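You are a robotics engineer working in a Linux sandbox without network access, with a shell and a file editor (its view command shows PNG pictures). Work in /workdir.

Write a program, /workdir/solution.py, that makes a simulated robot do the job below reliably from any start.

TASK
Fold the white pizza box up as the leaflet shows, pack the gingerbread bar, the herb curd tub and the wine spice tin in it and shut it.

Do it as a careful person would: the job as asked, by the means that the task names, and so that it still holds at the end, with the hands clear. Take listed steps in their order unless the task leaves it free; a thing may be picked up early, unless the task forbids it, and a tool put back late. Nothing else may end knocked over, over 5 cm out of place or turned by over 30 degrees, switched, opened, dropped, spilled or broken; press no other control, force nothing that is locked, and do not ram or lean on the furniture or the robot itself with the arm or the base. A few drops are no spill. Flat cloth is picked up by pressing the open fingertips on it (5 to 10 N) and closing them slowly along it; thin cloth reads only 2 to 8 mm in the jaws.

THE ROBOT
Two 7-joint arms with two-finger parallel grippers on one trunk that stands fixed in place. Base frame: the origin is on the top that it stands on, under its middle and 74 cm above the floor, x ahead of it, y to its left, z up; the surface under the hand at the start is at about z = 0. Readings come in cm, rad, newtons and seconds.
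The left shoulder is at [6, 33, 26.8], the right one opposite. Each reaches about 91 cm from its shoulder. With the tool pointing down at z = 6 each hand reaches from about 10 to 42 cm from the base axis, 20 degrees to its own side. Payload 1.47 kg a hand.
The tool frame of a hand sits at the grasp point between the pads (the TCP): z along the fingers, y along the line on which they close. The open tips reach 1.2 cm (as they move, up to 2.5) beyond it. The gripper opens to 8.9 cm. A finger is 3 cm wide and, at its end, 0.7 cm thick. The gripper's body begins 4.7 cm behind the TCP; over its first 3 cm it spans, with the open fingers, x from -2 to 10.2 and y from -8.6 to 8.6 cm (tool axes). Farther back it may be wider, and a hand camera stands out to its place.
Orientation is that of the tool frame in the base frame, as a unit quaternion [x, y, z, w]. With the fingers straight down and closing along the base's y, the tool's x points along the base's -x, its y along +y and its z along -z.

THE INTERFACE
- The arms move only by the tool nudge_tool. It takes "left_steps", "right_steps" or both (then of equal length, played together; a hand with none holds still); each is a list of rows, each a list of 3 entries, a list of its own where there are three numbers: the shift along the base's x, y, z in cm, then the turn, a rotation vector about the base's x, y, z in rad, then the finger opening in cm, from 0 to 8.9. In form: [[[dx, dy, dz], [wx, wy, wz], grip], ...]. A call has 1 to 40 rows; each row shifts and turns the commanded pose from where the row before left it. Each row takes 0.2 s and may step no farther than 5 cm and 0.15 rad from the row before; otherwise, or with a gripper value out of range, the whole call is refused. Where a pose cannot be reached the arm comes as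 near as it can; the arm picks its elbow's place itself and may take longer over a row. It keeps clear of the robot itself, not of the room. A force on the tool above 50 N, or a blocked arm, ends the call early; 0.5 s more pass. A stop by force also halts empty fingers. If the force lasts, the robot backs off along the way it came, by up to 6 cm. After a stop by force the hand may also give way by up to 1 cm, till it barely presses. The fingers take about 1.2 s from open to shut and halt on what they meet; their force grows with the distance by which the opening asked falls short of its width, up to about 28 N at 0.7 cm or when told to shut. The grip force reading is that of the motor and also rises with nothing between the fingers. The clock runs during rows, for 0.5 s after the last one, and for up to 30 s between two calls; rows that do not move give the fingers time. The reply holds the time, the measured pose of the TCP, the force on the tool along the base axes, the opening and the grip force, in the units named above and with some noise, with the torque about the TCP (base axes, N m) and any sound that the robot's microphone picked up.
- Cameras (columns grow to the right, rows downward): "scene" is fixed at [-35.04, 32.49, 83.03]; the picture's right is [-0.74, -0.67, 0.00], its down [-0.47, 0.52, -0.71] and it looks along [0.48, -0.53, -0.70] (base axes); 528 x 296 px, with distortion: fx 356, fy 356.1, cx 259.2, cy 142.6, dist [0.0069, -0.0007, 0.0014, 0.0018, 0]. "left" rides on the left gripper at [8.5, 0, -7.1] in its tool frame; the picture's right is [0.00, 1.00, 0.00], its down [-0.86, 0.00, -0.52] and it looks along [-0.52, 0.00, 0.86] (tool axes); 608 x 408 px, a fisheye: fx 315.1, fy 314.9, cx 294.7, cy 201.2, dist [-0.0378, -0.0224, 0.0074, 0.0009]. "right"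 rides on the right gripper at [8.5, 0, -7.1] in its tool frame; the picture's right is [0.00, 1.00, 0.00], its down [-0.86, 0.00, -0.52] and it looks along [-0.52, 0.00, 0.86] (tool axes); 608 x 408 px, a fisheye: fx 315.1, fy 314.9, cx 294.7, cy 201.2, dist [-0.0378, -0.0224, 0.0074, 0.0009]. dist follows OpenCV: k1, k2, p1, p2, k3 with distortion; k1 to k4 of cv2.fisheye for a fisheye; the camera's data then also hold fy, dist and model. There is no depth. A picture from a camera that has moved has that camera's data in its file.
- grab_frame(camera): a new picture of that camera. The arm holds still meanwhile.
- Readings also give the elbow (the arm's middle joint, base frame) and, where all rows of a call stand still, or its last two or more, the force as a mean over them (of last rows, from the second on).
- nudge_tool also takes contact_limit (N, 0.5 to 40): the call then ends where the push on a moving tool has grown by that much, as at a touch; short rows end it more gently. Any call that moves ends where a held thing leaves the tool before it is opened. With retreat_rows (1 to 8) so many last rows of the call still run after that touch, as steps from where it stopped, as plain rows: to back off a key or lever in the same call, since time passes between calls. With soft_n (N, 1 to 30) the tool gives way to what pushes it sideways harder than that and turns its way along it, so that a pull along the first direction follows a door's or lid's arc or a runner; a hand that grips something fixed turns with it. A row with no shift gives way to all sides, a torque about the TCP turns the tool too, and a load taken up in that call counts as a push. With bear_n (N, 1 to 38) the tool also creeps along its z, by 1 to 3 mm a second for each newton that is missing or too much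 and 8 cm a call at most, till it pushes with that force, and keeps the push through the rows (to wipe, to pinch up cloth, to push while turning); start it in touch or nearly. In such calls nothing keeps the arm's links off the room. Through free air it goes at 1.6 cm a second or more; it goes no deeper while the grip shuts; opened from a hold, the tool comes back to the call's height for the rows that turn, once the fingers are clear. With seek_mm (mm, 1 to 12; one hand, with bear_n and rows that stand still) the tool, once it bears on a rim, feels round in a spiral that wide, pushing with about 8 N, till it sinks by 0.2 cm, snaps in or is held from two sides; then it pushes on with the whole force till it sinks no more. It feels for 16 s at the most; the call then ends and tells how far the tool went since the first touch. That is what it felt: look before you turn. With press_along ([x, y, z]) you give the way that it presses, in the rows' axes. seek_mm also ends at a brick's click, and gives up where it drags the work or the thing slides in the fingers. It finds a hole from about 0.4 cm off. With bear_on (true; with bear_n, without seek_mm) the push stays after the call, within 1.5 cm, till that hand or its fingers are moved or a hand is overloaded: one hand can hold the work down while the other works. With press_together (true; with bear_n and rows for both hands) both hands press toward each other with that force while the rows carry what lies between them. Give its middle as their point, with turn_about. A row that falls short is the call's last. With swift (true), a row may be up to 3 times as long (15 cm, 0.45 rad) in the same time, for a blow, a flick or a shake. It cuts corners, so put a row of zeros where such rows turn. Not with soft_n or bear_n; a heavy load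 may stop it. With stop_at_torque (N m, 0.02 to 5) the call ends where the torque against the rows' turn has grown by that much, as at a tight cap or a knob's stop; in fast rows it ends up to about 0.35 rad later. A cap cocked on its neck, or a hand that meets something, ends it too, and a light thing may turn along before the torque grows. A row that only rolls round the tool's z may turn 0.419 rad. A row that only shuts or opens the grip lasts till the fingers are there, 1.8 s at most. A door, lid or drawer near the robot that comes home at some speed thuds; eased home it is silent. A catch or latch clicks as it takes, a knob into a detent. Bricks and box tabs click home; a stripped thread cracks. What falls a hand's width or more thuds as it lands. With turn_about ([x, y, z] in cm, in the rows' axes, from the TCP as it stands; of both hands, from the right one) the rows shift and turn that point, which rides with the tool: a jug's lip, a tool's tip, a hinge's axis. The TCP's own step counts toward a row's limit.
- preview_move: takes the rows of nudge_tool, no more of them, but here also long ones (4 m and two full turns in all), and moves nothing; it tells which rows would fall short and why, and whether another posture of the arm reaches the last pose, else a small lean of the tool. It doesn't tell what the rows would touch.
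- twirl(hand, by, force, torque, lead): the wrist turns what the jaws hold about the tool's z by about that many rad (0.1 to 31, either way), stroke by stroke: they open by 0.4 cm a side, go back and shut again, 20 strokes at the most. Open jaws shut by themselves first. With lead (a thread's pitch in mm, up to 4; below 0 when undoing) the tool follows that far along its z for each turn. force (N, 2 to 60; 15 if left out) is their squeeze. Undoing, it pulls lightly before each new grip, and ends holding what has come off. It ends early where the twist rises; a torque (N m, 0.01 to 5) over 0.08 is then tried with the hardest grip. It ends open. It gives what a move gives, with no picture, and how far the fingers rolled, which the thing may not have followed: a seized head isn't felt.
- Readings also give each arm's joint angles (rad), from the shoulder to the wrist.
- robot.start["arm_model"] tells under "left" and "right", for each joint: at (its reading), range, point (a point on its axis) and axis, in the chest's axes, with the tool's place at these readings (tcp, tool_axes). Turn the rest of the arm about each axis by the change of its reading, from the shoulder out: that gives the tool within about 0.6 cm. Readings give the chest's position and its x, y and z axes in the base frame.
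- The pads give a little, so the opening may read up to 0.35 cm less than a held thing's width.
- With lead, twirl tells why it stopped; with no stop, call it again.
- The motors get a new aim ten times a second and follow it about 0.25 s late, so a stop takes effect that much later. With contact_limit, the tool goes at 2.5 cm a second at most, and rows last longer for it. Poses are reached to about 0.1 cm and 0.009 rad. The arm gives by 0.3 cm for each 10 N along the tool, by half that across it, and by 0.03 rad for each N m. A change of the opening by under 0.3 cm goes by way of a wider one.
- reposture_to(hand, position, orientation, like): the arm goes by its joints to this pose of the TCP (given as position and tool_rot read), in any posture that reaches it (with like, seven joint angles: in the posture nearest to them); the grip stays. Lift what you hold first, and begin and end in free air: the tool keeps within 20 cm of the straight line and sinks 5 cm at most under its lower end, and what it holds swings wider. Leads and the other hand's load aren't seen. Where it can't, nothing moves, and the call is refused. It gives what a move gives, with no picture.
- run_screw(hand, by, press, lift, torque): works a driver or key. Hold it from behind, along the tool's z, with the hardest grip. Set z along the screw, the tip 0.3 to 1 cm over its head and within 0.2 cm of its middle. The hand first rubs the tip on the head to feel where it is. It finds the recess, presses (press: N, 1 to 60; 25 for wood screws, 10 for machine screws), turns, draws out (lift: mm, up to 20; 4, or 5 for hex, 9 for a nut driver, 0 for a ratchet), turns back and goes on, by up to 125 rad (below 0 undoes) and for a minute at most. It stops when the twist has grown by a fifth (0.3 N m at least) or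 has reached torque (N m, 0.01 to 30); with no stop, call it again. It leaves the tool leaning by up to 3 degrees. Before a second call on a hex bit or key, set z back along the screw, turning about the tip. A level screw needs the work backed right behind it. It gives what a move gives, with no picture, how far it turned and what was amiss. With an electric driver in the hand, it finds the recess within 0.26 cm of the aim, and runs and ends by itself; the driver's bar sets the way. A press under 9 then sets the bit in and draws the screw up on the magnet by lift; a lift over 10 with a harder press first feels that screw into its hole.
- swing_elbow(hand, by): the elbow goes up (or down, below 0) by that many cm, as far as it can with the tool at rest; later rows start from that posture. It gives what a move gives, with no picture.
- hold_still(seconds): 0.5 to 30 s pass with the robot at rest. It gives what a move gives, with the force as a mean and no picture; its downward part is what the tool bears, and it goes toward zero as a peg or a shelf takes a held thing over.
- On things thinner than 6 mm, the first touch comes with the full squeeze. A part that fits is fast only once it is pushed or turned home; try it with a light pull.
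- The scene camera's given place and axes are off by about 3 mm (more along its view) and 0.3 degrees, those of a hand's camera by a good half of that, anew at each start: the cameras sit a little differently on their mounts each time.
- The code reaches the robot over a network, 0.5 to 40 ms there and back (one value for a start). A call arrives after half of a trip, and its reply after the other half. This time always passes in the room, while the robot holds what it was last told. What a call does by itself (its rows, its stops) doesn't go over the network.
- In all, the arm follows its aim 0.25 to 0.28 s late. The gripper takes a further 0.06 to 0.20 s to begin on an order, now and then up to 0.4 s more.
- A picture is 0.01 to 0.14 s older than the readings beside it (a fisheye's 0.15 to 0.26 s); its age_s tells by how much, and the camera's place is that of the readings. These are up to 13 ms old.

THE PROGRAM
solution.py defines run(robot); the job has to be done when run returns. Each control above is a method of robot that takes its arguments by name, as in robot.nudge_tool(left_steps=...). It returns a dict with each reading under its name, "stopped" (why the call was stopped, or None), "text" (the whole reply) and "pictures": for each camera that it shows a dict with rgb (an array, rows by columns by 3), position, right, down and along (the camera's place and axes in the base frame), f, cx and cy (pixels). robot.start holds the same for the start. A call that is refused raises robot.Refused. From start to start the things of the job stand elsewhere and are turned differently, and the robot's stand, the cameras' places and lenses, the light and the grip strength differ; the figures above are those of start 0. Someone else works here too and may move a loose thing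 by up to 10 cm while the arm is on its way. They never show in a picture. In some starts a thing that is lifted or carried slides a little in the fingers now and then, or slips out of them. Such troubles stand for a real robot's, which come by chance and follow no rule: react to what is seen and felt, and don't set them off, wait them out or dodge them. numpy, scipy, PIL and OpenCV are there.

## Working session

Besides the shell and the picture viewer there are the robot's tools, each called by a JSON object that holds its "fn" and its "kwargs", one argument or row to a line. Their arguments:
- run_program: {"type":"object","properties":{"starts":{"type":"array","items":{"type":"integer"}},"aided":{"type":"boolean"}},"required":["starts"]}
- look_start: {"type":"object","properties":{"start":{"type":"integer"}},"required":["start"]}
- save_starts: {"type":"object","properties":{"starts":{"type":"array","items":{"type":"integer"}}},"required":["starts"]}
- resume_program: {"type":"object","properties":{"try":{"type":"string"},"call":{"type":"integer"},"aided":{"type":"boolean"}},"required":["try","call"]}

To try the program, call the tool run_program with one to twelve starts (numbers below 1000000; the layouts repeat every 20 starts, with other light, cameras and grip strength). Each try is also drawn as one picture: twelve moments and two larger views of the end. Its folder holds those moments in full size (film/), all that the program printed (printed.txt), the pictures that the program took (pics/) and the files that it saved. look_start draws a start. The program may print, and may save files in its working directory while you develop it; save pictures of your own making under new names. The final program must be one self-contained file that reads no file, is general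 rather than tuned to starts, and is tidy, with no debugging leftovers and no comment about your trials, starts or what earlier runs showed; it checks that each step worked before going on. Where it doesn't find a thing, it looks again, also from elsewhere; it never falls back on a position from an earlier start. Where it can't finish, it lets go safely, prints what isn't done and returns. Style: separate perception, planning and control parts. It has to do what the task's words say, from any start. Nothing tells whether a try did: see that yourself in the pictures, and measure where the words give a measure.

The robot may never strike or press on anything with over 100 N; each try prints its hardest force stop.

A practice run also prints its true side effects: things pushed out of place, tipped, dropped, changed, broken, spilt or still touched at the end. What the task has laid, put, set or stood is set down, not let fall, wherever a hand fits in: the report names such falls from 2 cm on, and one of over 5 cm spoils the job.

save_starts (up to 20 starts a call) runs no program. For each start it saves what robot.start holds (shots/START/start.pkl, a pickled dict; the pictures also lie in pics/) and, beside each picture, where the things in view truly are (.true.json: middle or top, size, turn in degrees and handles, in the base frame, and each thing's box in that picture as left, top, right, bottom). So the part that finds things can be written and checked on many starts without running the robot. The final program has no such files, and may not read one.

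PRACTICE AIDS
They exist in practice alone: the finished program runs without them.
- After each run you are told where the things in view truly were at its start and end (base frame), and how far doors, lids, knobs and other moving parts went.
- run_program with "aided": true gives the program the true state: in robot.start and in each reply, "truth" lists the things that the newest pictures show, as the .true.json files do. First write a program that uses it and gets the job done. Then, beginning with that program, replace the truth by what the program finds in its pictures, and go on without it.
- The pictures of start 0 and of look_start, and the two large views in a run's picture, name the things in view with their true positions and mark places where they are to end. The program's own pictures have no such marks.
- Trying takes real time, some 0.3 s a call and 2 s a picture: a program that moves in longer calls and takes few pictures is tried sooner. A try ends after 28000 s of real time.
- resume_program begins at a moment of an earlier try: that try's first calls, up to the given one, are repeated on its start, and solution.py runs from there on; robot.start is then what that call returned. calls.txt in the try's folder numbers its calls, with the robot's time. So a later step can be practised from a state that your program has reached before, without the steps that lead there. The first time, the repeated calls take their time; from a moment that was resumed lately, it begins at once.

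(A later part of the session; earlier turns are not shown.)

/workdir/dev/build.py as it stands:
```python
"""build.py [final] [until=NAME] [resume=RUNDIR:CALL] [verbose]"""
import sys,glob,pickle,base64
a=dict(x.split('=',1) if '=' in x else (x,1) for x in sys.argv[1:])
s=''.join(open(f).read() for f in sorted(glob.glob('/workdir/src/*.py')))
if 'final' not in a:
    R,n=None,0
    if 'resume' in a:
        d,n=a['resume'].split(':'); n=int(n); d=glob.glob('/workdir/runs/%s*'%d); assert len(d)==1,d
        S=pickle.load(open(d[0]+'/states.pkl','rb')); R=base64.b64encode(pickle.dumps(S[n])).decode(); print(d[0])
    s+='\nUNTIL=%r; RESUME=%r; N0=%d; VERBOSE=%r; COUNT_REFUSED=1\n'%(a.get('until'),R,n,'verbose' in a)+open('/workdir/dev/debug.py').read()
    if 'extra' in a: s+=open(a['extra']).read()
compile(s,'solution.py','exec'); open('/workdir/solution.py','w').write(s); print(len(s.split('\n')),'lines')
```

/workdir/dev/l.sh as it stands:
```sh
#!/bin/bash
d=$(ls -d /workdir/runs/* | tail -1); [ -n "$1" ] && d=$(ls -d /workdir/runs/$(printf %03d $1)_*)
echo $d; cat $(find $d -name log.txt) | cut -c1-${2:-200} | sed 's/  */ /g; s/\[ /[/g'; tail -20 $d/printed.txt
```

```bash
cd /workdir; cat tmp/m0.txt tmp/m1.txt | grep -v -E "^[0-9]+ [0-9]+s.*" | awk '!s[$0]++' | sed 's/  */ /g; s/\[ /[/g' | cut -c1-330 | grep -E "route|Could"
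```

```text
 route right 185 [46. 24. 9.9] [38. 24. 19.9] [27. -39.3 44.1] [1.1 0.7 0. 1.1 0. 1.3 1.1] [-0.9 -0.4 -0. 1.9 0.5 2.2 -2.2] leaf -1.2(4, 3) wall -1.8(5, 18) mast 12.9(0, 28) ped 17.4(16, 0) box 18.0 other 4.2 wrist 26.5 | other at [22.8 22.2 34.3]
Could not lift the right side, as there is no free way for the right hand.
 route right 99 [46. 24. 16.9] [38. 24. 26.9] [27. -39.3 44.1] [1.1 0.7 0. 0.9 0. 1.5 1.1] [-0.9 -0.4 -0. 1.9 0.5 2.2 -2.2] leaf 2.7(3, 3) wall -1.4(5, 18) mast 12.8(0, 28) ped 17.4(16, 0) box 18.0 other 3.3 wrist 26.5 | other at [22.8 22.2 34.3]
 route right 35 [4.7 -11.1 10.7] [4.7 -11.1 28.7] [18. -39.9 52.3] [1.8 -0.9 0. 2.5 -0.2 1.5 -2.6] [-1.1 -0.4 -0. 1.6 0.4 2.6 -2.3] leaf 20.7(9, 17) wall 20.2(16, 20) mast 3.0(0, 20) ped 7.2(0, 18) box 17.4 other 1.2 wrist 16.1 | other at [21.2 -9.8 10.6]
 route right 36 [34. 28. 9.9] [26. 28. 19.9] [18. -39.9 42.3] [1.3 0.6 0. 1.2 0. 1.3 1.3] [-1. -0.5 -0. 2. 0.3 2.4 -2.4] leaf 0.2(5, 3) wall 1.9(7, 20) mast 8.8(0, 25) ped 7.8(0, 17) box 17.3 other 1.2 wrist 23.0 | other at [18. 30.5 34.6]
Could not pack the herb curd tub, as there is no room to carry the herb curd tub.
Could not pack the gingerbread bar, as there is no room to carry the gingerbread bar.
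Could not pack the wine spice tin, as there is no room to carry the wine spice tin.
 route right 224 [42. 28. 10.] [42. 28. 28.] [23.9 -36.2 42. ] [1. 1. 0. 0.4 0. 1.7 -2.1] [-0.9 -0.6 -0. 2.1 0.5 2.2 -2.3] leaf 2.1(2, 1) wall -2.6(6, 20) mast 13.3(0, 28) ped 13.3(16, 0) box 18.1 other 2.5 wrist 20.7 | other at [27.8 26. 41. ]
Could not fold in the right back ear, as there is no free way for the right hand.
 route right 47 [42. 28. 17.] [42. 16. 25.] [23.9 -36.2 52. ] [0.9 0.5 0. 1.3 0. 1.3 -2.2] [-1. -0.5 -0. 1.8 0.6 2.4 -2.2] leaf -0.3(1, 1) wall 1.9(5, 20) mast 16.2(0, 28) ped 20.7(16, 0) box 18.3 other 8.9 wrist 20.8 | other at [27.8 26. 41. ]
 route left 29 [16.5 33.6 34.1] [16.5 33.6 34.1] [2.4 12.4 18.7] [-1. -0.9 0. 2.5 0.4 2.2 -2.4] [1.7 -1. -0. 2.9 -0. 1.2 -1.7] leaf 26.0(9, 17) wall 29.2(6, 20) mast 4.8(16, 16) ped 2.1(4, 9) box 20.4 other 0.4 wrist 13.3 | other at [26.3 12.9 44.2]
 route left 51 [19. 31.1 34.1] [19. 31.1 34.1] [23. 16.5 18.6] [-0.9 -0.9 0. 2.5 0.5 2.2 -2.3] [0.8 -0.8 -0. 2.8 -0. 1.1 1.8] leaf 16.2(11, 18) wall 25.8(10, 18) mast 10.3(0, 28) ped 4.9(1, 7) box 12.3 other 1.6 wrist 15.1 | other at [28.8 10.5 44.2]
 route left 131 [19.4 30.9 34. ] [19.4 30.9 52. ] [6.8 7.6 28.1] [-1.1 -0.7 0. 1.9 0.7 2.5 -2.2] [1.5 -0.8 -0. 2.5 -0. 1.4 2.6] leaf 22.7(9, 18) wall 27.3(7, 20) mast 1.6(16, 17) ped 10.4(16, 18) box 18.5 other -1.7 wrist 14.0 | other at [28. 14.3 10.7]
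Could not fold in the right back ear, as there is no free way for the left hand.
 route right 31 [18.7 -43.9 34. ] [18.7 -55.9 42. ] [33.1 -14.8 10.6] [-1.3 -0.1 0. 1.7 0.3 2.3 -2.8] [0.6 -0.2 -0. 2.7 0.1 0.8 -0.8] leaf 2.9(12, 9) wall 4.1(0, 20) mast 18.3(12, 30) ped 13.3(16, 24) box 6.2 other 0.5 wrist 26.8 | other at [12.7 -15.1 10.8]
Could not lift the right side, as there is no room to carry the wine spice tin.
 route left 32 [19.2 31.1 34. ] [19.2 31.1 34. ] [30.9 17.5 10.6] [-1. -0.9 0. 2.5 0.5 2.2 -2.4] [0.5 -0.3 -0. 2.7 0.1 0.8 -1.1] leaf 5.6(16, 8) wall 21.0(12, 20) mast 8.4(0, 28) ped 4.2(1, 9) box 92.0 other 0.4 wrist 13.8 | other at [14.6 16.3 10.8]
 route right 87 [4.7 -11.1 10.8] [4.7 -11.1 28.8] [10. -39.9 44.3] [1.8 -0.9 0. 2.5 -0.2 1.5 -1.1] [-1.3 -0.6 -0. 2. 0.1 2.5 -2.7] leaf 22.6(7, 9) wall 21.3(16, 20) mast 3.0(0, 20) ped 5.7(10, 2) box 17.1 other -0.8 wrist 16.1 | other at [21.2 -9.8 10.6]
 route left 207 [23.9 21.6 34.1] [23.9 21.6 34.1] [10.5 -2.3 18.7] [-0.3 -1. 0. 2.6 0.7 1.8 -1.8] [1.4 -0.3 -0. 2.5 -0. 1. -2. ] leaf 21.2(9, 17) wall 25.8(6, 20) mast -2.5(16, 18) ped 10.2(1, 9) box 92.0 other 1.2 wrist 13.4 | other at [31.6 -0.4 10.7]
Could not lift the left side, as there is no free way for the left hand.
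 route right 81 [10.7 -7.1 10.7] [10.7 -19.1 18.7] [24.4 -35.8 44. ] [1.5 -1.3 0. 3. -0.2 1.5 0.2] [-0.9 -0.6 -0. 2.1 0.6 2.2 -2.3] leaf 23.3(14, 9) wall 9.2(0, 28) mast 10.8(0, 18) ped 1.6(1, 17) box 15.9 other 5.8 wrist 7.4 | other at [27.2 -5.8 10.6]
```

```bash
cd /workdir; python3 dev/build.py verbose
```

```text
2430 lines
```

{"fn": "run_program", "kwargs": {
  "starts": [1],
  "aided": true
}}

```text
start 1: the program ran to its end; ended at 554 s after 306 calls; force stops 0; side effects: none; picture: runs/056_start1/film.png
truly, at the start (base frame, cm): white pizza box middle [16.6, -8.4, 0.2], turned -174.0 degrees; gingerbread bar middle [33.4, -47.8, 1.0], turned 51.0 degrees; white pizza box inside top [16.7, -8.6, 0.3], turned -174.0 degrees; herb curd tub middle [19.0, 18.1, 1.3], turned 158.0 degrees; wine spice tin middle [33.4, 19.9, 1.1], turned -19.0 degrees; leaflet middle [49.8, -11.4, 13.3], turned -93.0 degrees; white pizza box left front ear middle [26.0, 3.9, 0.2], turned to -0.0 degrees (shut 90.0, open 0.0); white pizza box left lid wing middle [28.4, -29.2, 0.2], turned to 0.0 degrees (shut 90.0, open 0.0); white pizza box left back ear middle [28.3, -18.2, 0.2], turned to 0.0 degrees (shut 90.0, open 0.0); white pizza box left side middle [27.1, -7.3, 0.2], turned to 0.0 degrees (shut 90.0, open 0.0); white pizza box lid middle [18.9, -29.9, 0.2], turned to 0.0 degrees (shut 90.0, open 0.0); white pizza box back wall middle [17.8, -19.4, 0.2], turned to -0.0 degrees (shut 90.0, open 0.0); white pizza box lid flap middle [19.9, -39.9, 0.2], turned to 0.0 degrees (shut 90.0, open 0.0); white pizza box front wall middle [15.5, 2.6, 0.2], turned to -0.0 degrees (shut 90.0, open 0.0); white pizza box wall top middle [15.2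, 5.4, 0.2], turned to -0.0 degrees (shut 90.0, open 0.0); white pizza box inner wall middle [14.9, 8.0, 0.2], turned to 0.0 degrees (shut 90.0, open 0.0)
truly, at the end (base frame, cm): white pizza box middle [25.6, -8.2, 0.2], turned -180.0 degrees; gingerbread bar middle [33.4, -47.8, 1.0], turned 51.0 degrees; white pizza box inside top [25.6, -8.4, 0.3], turned -180.0 degrees; herb curd tub middle [19.0, 18.1, 1.3], turned 158.0 degrees; wine spice tin middle [33.4, 19.9, 1.1], turned -19.0 degrees; white pizza box right front ear middle [15.6, 2.3, 2.7], turned to -41.2 degrees (shut 90.0, open 0.0); white pizza box inner wall middle [25.6, 8.3, 0.2], turned to -0.0 degrees (shut 90.0, open 0.0); white pizza box lid flap middle [25.7, -39.9, 0.2], turned to 0.0 degrees (shut 90.0, open 0.0); white pizza box wall top middle [25.6, 5.6, 0.2], turned to -0.0 degrees (shut 90.0, open 0.0); white pizza box left front ear middle [35.7, 2.5, 2.3], turned to -35.6 degrees (shut 90.0, open 0.0); white pizza box lid middle [25.6, -29.8, 0.2], turned to -0.0 degrees (shut 90.0, open 0.0); white pizza box front wall middle [25.6, 2.9, 0.2], turned to 0.0 degrees (shut 90.0, open 0.0); white pizza box right lid wing middle [16.1, -30.2, 0.2], turned to 0.1 degrees (shut 90.0, open 0.0); white pizza box left lid wing middle [35.2, -30.1, 0.2], turned to 0.0 degrees (shut 90.0, open 0.0); white pizza box right back ear middle [15.8, -18.6, 2.6], turned to -41.2 degrees (shut 90.0, open 0.0); white pizza box right side middle [17.6, -8.2, 2.6], turned to 92.9 degrees (shut 90.0, open 0.0)
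truly, parts that move: white pizza box left front ear turns from 90 (shut) to 0 (open) degrees: -0 at the start, -78.3 to -0 on the way, -35.6 at the end; white pizza box left lid wing turns from 90 (shut) to 0 (open) degrees: 0 at the start, 0 to 0 on the way, 0 at the end; white pizza box left back ear turns from 90 (shut) to 0 (open) degrees: 0 at the start, -78.3 to 0.1 on the way, -39.2 at the end; white pizza box left side turns from 90 (shut) to 0 (open) degrees: 0 at the start, 0 to 160.9 on the way, 82.2 at the end; white pizza box lid turns from 90 (shut) to 0 (open) degrees: 0 at the start, -0.2 to 0.1 on the way, -0 at the end; white pizza box back wall turns from 90 (shut) to 0 (open) degrees: -0 at the start, -0.1 to 0.2 on the way, 0 at the end; white pizza box lid flap turns from 90 (shut) to 0 (open) degrees: 0 at the start, 0 to 0 on the way, 0 at the end; white pizza box front wall turns from 90 (shut) to 0 (open) degrees: -0 at the start, -0 to 0.1 on the way, 0 at the end
Could not lift the right side, as the finger does not find the edge of the card.
Could not fold in the left front ear, as stopped in row 9 (left hand): the force on the tool changed by as much as was asked; the commanded pose now lies on the row's line, as far along as the tool got.
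Stopped, as folding the left front ear does not succeed. Not done: folding the left front ear, folding the right front ear, folding the left back ear, folding the right back ear, rolling the front wall, folding the back wall, folding the flap, folding the left wing, folding the right wing, packing the gingerbread bar, packing the herb curd tub, packing the wine spice tin, tucking the lid in, pressing the lid shut.
```

```bash
cd /workdir; dev/l.sh
```

```text
/workdir/runs/056_start1
#13 saw [16.6 -8.1 186. ] moved [0.1 0.4 0. ] err [-0.1 0.3 0. ]
#13 == lift the left side t16
#13 cast R:Peel L:Press c1.0 
#41 saw [16.7 -8. 186.5] moved [0.1 0.1 0.5] err [-0.1 0.3 0.5] LS=14(20)
#41 == fold up the left side t94
#41 cast R:SideFold L:Press c1.2 
#69 saw [16.9 -8. 186.1] moved [0.2 -0.1 -0.4] err [0. 0.2 0.1] LS=97(92) LFE=0(-40)
#69 == lift the right side t154
#69 slide L:SideGrip to [26. -8. 180.] c0.0+0.5 
#87 saw [25.8 -8.1 180. ] moved [-0.2 -0.1 0. ] err [-0.1 0.2 0. ] LS=97(90) LFE=0(-40) LBE=0(-40)
#87 cast L:Peel R:Press c0.5 
#106 !! Could not lift the right side, as the finger does not find the edge of the card.
#115 saw [25.1 -8.1 180.2] moved [-0.7 0. 0.2] err [0. 0.2 -0.8] LS=97(90) LFE=0(-40) LBE=0(-40) RS=4(0?)
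#115 NOT felt right
#115 == lift the right side t222
#115 cast L:Peel R:Press c0.5 
#141 saw [24.5 -8. 180.2] moved [-0.6 0.1 0. ] err [0. 0.3 -0.8] LS=97(90) LFE=0(-40) RS=22(19?)
#141 == fold up the right side t267
#141 slide L:SideGrip to [26. -8. 180.] c0.0+2.2 
#159 saw [25.9 -8. 180. ] moved [-0.1 0. 0. ] err [-0.2 0.2 0. ] LS=97(90) LFE=0(-40) LBE=0(-40)
#159 cast L:SideFold R:Press c2.0 
#187 saw [25.6 -8.1 179.8] moved [-0.3 -0.1 -0.2] err [0. 0.1 -0.2] LFE=0(-40) LBE=0(-40) RS=97(93?) RFE=0(-41) RBE=0(-41)
#187 == fold in the left front ear t347
#187 cast L:EarFold R:Press c1.3 
#198 !! Could not fold in the left front ear, as stopped in row 9 (left hand): the force on the tool changed by as much as was asked; the commanded pose now lies on the row's line, as far along as the
#206 saw [25.6 -8. 179.8] moved [0. 0.1 0. ] err [0. 0.2 -0.2] LS=85(82?) LFE=83(-36) RFE=0(-41) RBE=0(-41)
#206 NOT felt right
#206 == fold in the left front ear t375
#206 cast L:EarFold R:Press c1.3 
#225 saw [25.6 -8. 179.8] moved [0. 0. 0.] err [-0.1 0.2 -0.2] LS=84(82?) LFE=83(-36) RFE=0(-41) RBE=0(-41)
#225 NOT felt right
#225 == fold in the left front ear t410
#225 cast L:EarFold R:Press c1.3 
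#231 confirm [0.1 0.5 0. ]
#246 saw [25.6 -8.1 179.8] moved [-0.1 -0.1 0. ] err [-0.1 0.1 -0.2] LS=84(82?) LFE=82(-36) RFE=0(-41) RBE=0(-41)
#246 NOT felt right
#246 == fold in the left front ear t446
#246 cast L:EarFold R:Press c1.3 
#252 confirm [0. 0.5 0. ]
#266 saw [25.6 -8. 179.8] moved [0. 0.1 0. ] err [-0.1 0.2 -0.2] LS=84(82?) LFE=85(-36) RFE=0(-41) RBE=0(-41)
#266 NOT felt right
#266 == fold in the left front ear t482
#266 cast L:EarFold R:Press c1.3 
#272 confirm [0. 0.5 0. ]
#286 saw [25.6 -8. 179.8] moved [0. 0. 0.] err [-0.1 0.2 -0.2] LS=84(82?) LFE=81(-36) RFE=0(-41) RBE=0(-41)
#286 NOT felt right
#286 == fold in the left front ear t518
#286 cast L:EarFold R:Press c1.3 
#292 confirm [0. 0.6 0. ]
#306 saw [25.5 -8. 179.9] moved [-0.1 0. 0.1] err [-0.1 0.2 -0.1] LS=83(82?) LFE=83(-36) RFE=0(-41) RBE=0(-41)
#306 NOT felt right
#306 !! Stopped, as folding the left front ear does not succeed. Not done: folding the left front ear, folding the right front ear, folding the left back ear, folding the right back ear, rolling the f
#306 END cpu 79 real 641 LFE=-36 RS=93 RFE=-41 RBE=-41
Could not lift the right side, as the finger does not find the edge of the card.
Could not fold in the left front ear, as stopped in row 9 (left hand): the force on the tool changed by as much as was asked; the commanded pose now lies on the row's line, as far along as the tool got.
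Stopped, as folding the left front ear does not succeed. Not done: folding the left front ear, folding the right front ear, folding the left back ear, folding the right back ear, rolling the front wall, folding the back wall, folding the flap, folding the left wing, folding the right wing, packing the gingerbread bar, packing the herb curd tub, packing the wine spice tin, tucking the lid in, pressing the lid shut.
```

```bash
cd /workdir; awk -F'[# ]' '$2>=14 && $2<=69' runs/056*/all.txt | cut -c1-170; echo; awk -F'[# ]' '$2>=88 && $2<=136' runs/056*/all.txt | grep -v rep| cut -c1-150
```

```text
#14 48 rep L(4.19 3.61 8.42) w0.02 F(0 -0 0) q[ 1.3  0.1  0.1  2.3 -0.2  0.8 -1.4] d(-0.0 0.3 0)  
#15 54 rep R(-11.56 4.53 8.15) w0.00 F(-1 0 -0) q[ 0.7 -0.3  0.1  2.7  0.1  0.8  2.1] d(-0.0 0.3 0)  
#16 55 nud R(-11.60 4.52 8.27) w4.49 F(-1 -0 0) d(-0.0 0.3 0)  
#17 56 hol d(-0.0 0.3 0)  
#21 60 nud L(3.05 3.51 1.09) w0.02 F(-1 0 0) d(-0.0 0.3 0)  
#22 63 nud L(2.99 3.49 0.44) w0.02 F(0 -4 11) d(-0.0 0.3 0)  
#23 65 nud L(2.99 3.49 0.42) w0.02 F(-0 -4 18) d(-0.0 0.3 0)  
#24 67 nud L(3.00 3.50 0.41) w0.02 F(-1 -9 27) d(-0.0 0.3 0)  
#25 68 nud L(2.99 3.52 0.40) w0.02 F(7 -7 27) d(-0.0 0.3 0)  
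#26 72 nud L(2.95 3.57 0.41) w0.02 F(6 -7 27) R(-11.63 4.44 0.68) w4.49 F(-0 1 0) d(-0.1 0.4 0)  
#27 73 nud L(2.94 3.58 0.41) w0.02 F(6 -8 27) R(-11.66 4.44 0.29) w4.49 F(1 -1 0) d(-0.1 0.4 0)  
#28 74 nud L(2.93 3.58 0.41) w0.02 F(6 -7 26) R(-11.68 4.44 0.28) w4.49 F(1 0 3) d(-0.1 0.4 0)  
#29 76 nud L(2.93 3.59 0.41) w0.02 F(6 -6 26) R(-10.63 4.52 0.61) w4.69 F(-9 2 0) d(-0.1 0.4 0) LS=4 
#30 78 nud L(2.98 3.58 0.41) w0.02 F(7 -6 26) R(-10.53 4.45 0.68) w4.78 F(-14 4 -1) d(-0.0 0.4 0) LS=5 
#31 79 nud L(3.00 3.59 0.41) w0.02 F(7 -7 26) R(-8.84 4.37 3.92) w4.71 F(-9 3 5) d(-0.0 0.4 0) LS=49 
#32 81 nud L(2.98 3.61 0.41) w0.02 F(7 -6 26) R(-11.61 4.42 8.39) w4.53 F(-0 -0 0) d(-0.0 0.4 0) LS=20 
#33 82 nud L(3.91 3.45 8.53) w0.02 F(0 -0 1) d(-0.2 0.2 0) LS=20 
#34 84 nud L(4.01 3.54 16.63) w0.02 F(0 0 -1) d(-0.2 0.2 0) LS=20 
#35 86 rep L(-5.31 -11.60 32.33) w0.02 F(1 0 -0) q[ 0.7 -1.   0.   2.6  0.6  1.1 -1. ] d(-0.2 0.2 0)  
#36 92 rep R(2.27 26.33 32.29) w4.53 F(-1 -0 0) q[-1.  -0.8 -0.1  2.5  0.4  2.2 -2.5] d(-0.2 0.2 0)  
#37 93 nud R(2.27 26.26 32.21) w0.01 F(-0 1 1) d(-0.2 0.2 0) LS=20 
#38 94 hol d(-0.2 0.2 0)  
#42 99 rep L(2.52 -4.94 8.30) w0.02 F(-0 0 0) q[ 1.3 -0.1  0.1  2.6  0.   0.7  1.5] d(-0.1 0.3 -0)  
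#43 105 rep R(-12.03 4.48 8.18) w0.01 F(-0 0 -1) q[ 0.7 -0.2  0.   2.7  0.1  0.8  2.1] d(-0.1 0.3 -0)  
#44 107 nud R(-12.03 4.48 8.16) w3.50 F(1 -1 0) d(-0.1 0.3 -0) LS=20 
#45 108 hol d(-0.1 0.3 -0)  
#49 112 nud L(2.47 -5.02 0.78) w0.02 F(0 -0 1) d(-0.1 0.3 -0) LS=20 
#50 114 nud L(2.50 -5.07 0.26) w0.02 F(1 -4 12) d(-0.1 0.3 -0) LS=20 
#51 116 nud L(2.50 -5.07 0.24) w0.02 F(-0 -7 24) d(-0.1 0.3 -0) LS=20 
#52 118 nud L(2.50 -5.05 0.24) w0.02 F(1 -8 28) d(-0.1 0.3 -0) LS=20 
#53 119 nud L(2.50 -5.05 0.24) w0.02 F(8 -5 28) d(-0.1 0.3 -0) LS=20 
#54 122 nud L(2.47 -5.03 0.24) w0.02 F(9 -6 27) R(-12.05 4.48 0.68) w3.54 F(0 0 1) d(-0.1 0.3 -0) LS=17 
#55 129 nud L(2.46 -5.01 0.26) w0.02 F(8 -6 28) R(-3.82 4.37 2.53) w2.60 F(-4 5 14) d(-0.1 0.4 -0) LS=144 LFE=-20 LBE=-20 
#56 130 nud L(2.46 -5.00 0.26) w0.02 F(9 -6 29) R(-3.68 4.38 2.25) w2.60 F(-5 5 15) d(-0.1 0.4 -0) LS=149 LFE=-35 LBE=-35 
#57 132 nud L(2.45 -5.00 0.26) w0.02 F(8 -6 28) R(-3.38 4.37 1.84) w2.58 F(-4 2 11) d(-0.1 0.4 -0) LS=157 LFE=-65 LBE=-65 
#58 133 nud L(2.45 -5.00 0.26) w0.02 F(8 -5 28) R(-3.34 4.36 1.61) w2.59 F(-5 7 16) d(-0.1 0.4 -0) LS=160 LFE=-76 LBE=-76 
#59 134 nud L(2.45 -5.00 0.26) w0.02 F(8 -7 28) R(-3.36 4.35 1.55) w2.63 F(-9 8 20) d(-0.1 0.4 -0) LS=161 LFE=-78 LBE=-78 
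#60 138 nud L(2.44 -4.98 0.26) w0.02 F(7 -6 28) R(-8.15 4.51 8.20) w2.56 F(0 0 0) d(-0.1 0.4 -0) LS=92 LFE=-40 LBE=-40 
#61 140 nud L(2.51 -5.13 8.31) w0.02 F(0 -0 -0) d(-0.2 0.2 -0) LS=92 LFE=-40 LBE=-40 
#62 142 nud L(1.30 -16.86 16.25) w0.02 F(1 0 0) d(-0.2 0.2 -0) LS=92 LFE=-40 LBE=-40 
#63 145 rep L(-5.13 -11.50 32.35) w0.02 F(1 1 0) q[ 0.7 -1.  -0.   2.6  0.6  1.1 -1. ] d(-0.2 0.2 -0)  
#64 151 rep R(2.83 26.26 32.18) w2.56 F(-0 -1 -0) q[-1.1 -0.8 -0.1  2.5  0.4  2.2 -2.5] d(-0.2 0.2 -0)  
#65 153 nud R(2.81 26.27 32.22) w0.00 F(-1 0 0) d(-0.2 0.2 -0) LS=92 LFE=-40 LBE=-40 
#66 154 hol d(-0.2 0.2 -0)  

#90 185 nud L(11.53 4.48 8.29) w4.49 F(-1 0 1) d(-0.1 0.2 0) LS=90 LFE=-40 LBE=-40 
#91 186 hol d(-0.1 0.2 0)  
#95 190 nud R(-2.92 3.52 1.09) w0.00 F(0 0 -0) d(-0.1 0.2 0) LS=90 LFE=-40 LBE=-40 
#96 192 nud R(-2.90 3.63 0.44) w0.00 F(2 2 14) d(-0.1 0.2 0) LS=90 LFE=-40 LBE=-40 
#97 194 nud R(-2.90 3.63 0.42) w0.00 F(7 4 24) d(-0.1 0.2 0) LS=90 LFE=-40 LBE=-40 
#98 196 nud R(-2.91 3.62 0.41) w0.00 F(6 5 30) d(-0.1 0.2 0) LS=90 LFE=-40 LBE=-40 
#99 197 nud R(-2.75 3.51 0.39) w0.00 F(-8 4 22) d(0.1 0.1 0) LS=90 LFE=-40 LBE=-40 
#100 200 nud L(11.61 4.36 0.70) w4.49 F(-1 0 0) R(-2.69 3.47 0.40) w0.00 F(-6 3 22) d(0.1 0.0 0) LS=90 LFE=-40 LBE=-40 
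#101 202 nud L(11.60 4.41 0.27) w4.49 F(0 -1 2) R(-2.67 3.47 0.39) w0.00 F(-6 2 22) d(0.2 0.0 0) LS=90 LFE=-40 LBE=-40 
#102 204 nud L(10.23 4.47 0.55) w4.54 F(1 0 3) R(-2.66 3.47 0.39) w0.00 F(-6 2 23) d(0.2 0.0 0) LS=90 LFE=-40 LBE=-40 
#103 205 nud L(10.23 4.47 0.55) w4.54 F(1 0 3) R(-2.66 3.47 0.39) w0.00 F(-6 3 23) d(0.2 0.0 0) LS=90 LFE=-40 LBE=-40 
#104 206 nud L(10.17 4.34 0.56) w4.47 F(0 -0 1) R(-2.66 3.47 0.39) w0.00 F(-6 3 22) d(0.2 0.0 0) LS=90 LFE=-40 LBE=-40 
#105 208 nud L(9.27 4.43 0.57) w4.52 F(1 0 3) R(-2.65 3.47 0.39) w0.00 F(-5 3 22) d(0.2 0.0 0) LS=90 LFE=-40 LBE=-40 
#106 209 nud L(9.16 4.43 0.56) w4.47 F(1 -0 0) R(-2.65 3.46 0.39) w0.00 F(-6 4 22) d(0.2 0.0 0) LS=90 LFE=-40 LBE=-40 
#107 211 nud L(9.93 4.31 7.42) w4.47 F(-0 0 -0) R(-2.64 3.46 0.39) w0.00 F(-5 3 22) d(0.2 0.0 0) LS=90 LFE=-40 LBE=-40 
#108 214 nud R(-3.37 3.46 7.42) w0.00 F(1 0 0) d(0.7 0.2 1) LS=90 LFE=-40 LBE=-40 
#111 222 nud L(0.41 -16.56 32.20) w0.01 F(0 0 -0) d(0.7 0.2 1) LS=90 LFE=-40 LBE=-40 
#112 222 hol d(0.7 0.2 1)  
#118 232 nud L(11.60 4.46 8.24) w4.53 F(-1 -0 0) d(0.0 0.2 1) LS=90 LFE=-40 LBE=-40 
#119 233 hol d(0.0 0.2 1)  
#123 237 nud R(-3.01 3.56 0.88) w0.00 F(-0 -1 0) d(0.0 0.2 1) LS=90 LFE=-40 LBE=-40 
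#124 240 nud R(-2.91 3.57 0.44) w0.00 F(6 3 17) d(-0.1 0.2 1) LS=90 LFE=-40 LBE=-40 
#125 242 nud R(-2.95 3.55 0.42) w0.00 F(10 3 28) d(-0.1 0.2 1) LS=90 LFE=-40 LBE=-40 
#126 243 nud R(-2.66 3.47 0.40) w0.00 F(-8 2 21) d(0.2 0.1 1) LS=90 LFE=-40 LBE=-40 
#127 246 nud L(11.64 4.54 0.66) w4.53 F(-0 -0 -0) R(-2.61 3.46 0.40) w0.00 F(-8 1 22) d(0.2 0.1 1) LS=90 LFE=-40 LBE=-40 
#128 248 nud L(11.67 4.42 0.29) w4.53 F(-1 1 2) R(-2.57 3.45 0.40) w0.00 F(-7 2 22) d(0.3 0.1 1) LS=90 LFE=-40 LBE=-40 
#129 250 nud L(10.79 4.45 0.31) w4.73 F(10 -1 -0) R(-2.57 3.45 0.40) w0.00 F(-6 1 22) d(0.3 0.1 1) LS=90 LFE=-40 LBE=-40 
#130 251 nud L(10.77 4.45 0.34) w4.77 F(12 0 0) R(-2.57 3.45 0.40) w0.00 F(-6 2 21) d(0.3 0.1 1) LS=90 LFE=-40 LBE=-40 
#131 252 nud L(10.73 4.47 0.33) w4.78 F(14 -1 -0) R(-2.58 3.45 0.40) w0.00 F(-6 1 21) d(0.2 0.1 1) LS=90 LFE=-40 LBE=-40 
#132 254 nud L(9.15 4.42 3.69) w4.78 F(13 -3 7) R(-2.67 3.41 0.40) w0.00 F(-8 1 20) d(0.2 -0.0 -0) LS=90 LFE=-40 LBE=-40 RS=46 
#133 256 nud L(11.68 4.38 8.19) w4.56 F(0 0 0) R(-2.65 3.40 0.40) w0.00 F(-7 2 21) d(0.2 -0.0 -0) LS=90 LFE=-40 LBE=-40 RS=19 
#134 258 nud R(-4.15 3.54 8.36) w0.00 F(0 -0 -0) d(0.6 0.2 1) LS=90 LFE=-40 LBE=-40 RS=19 
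```

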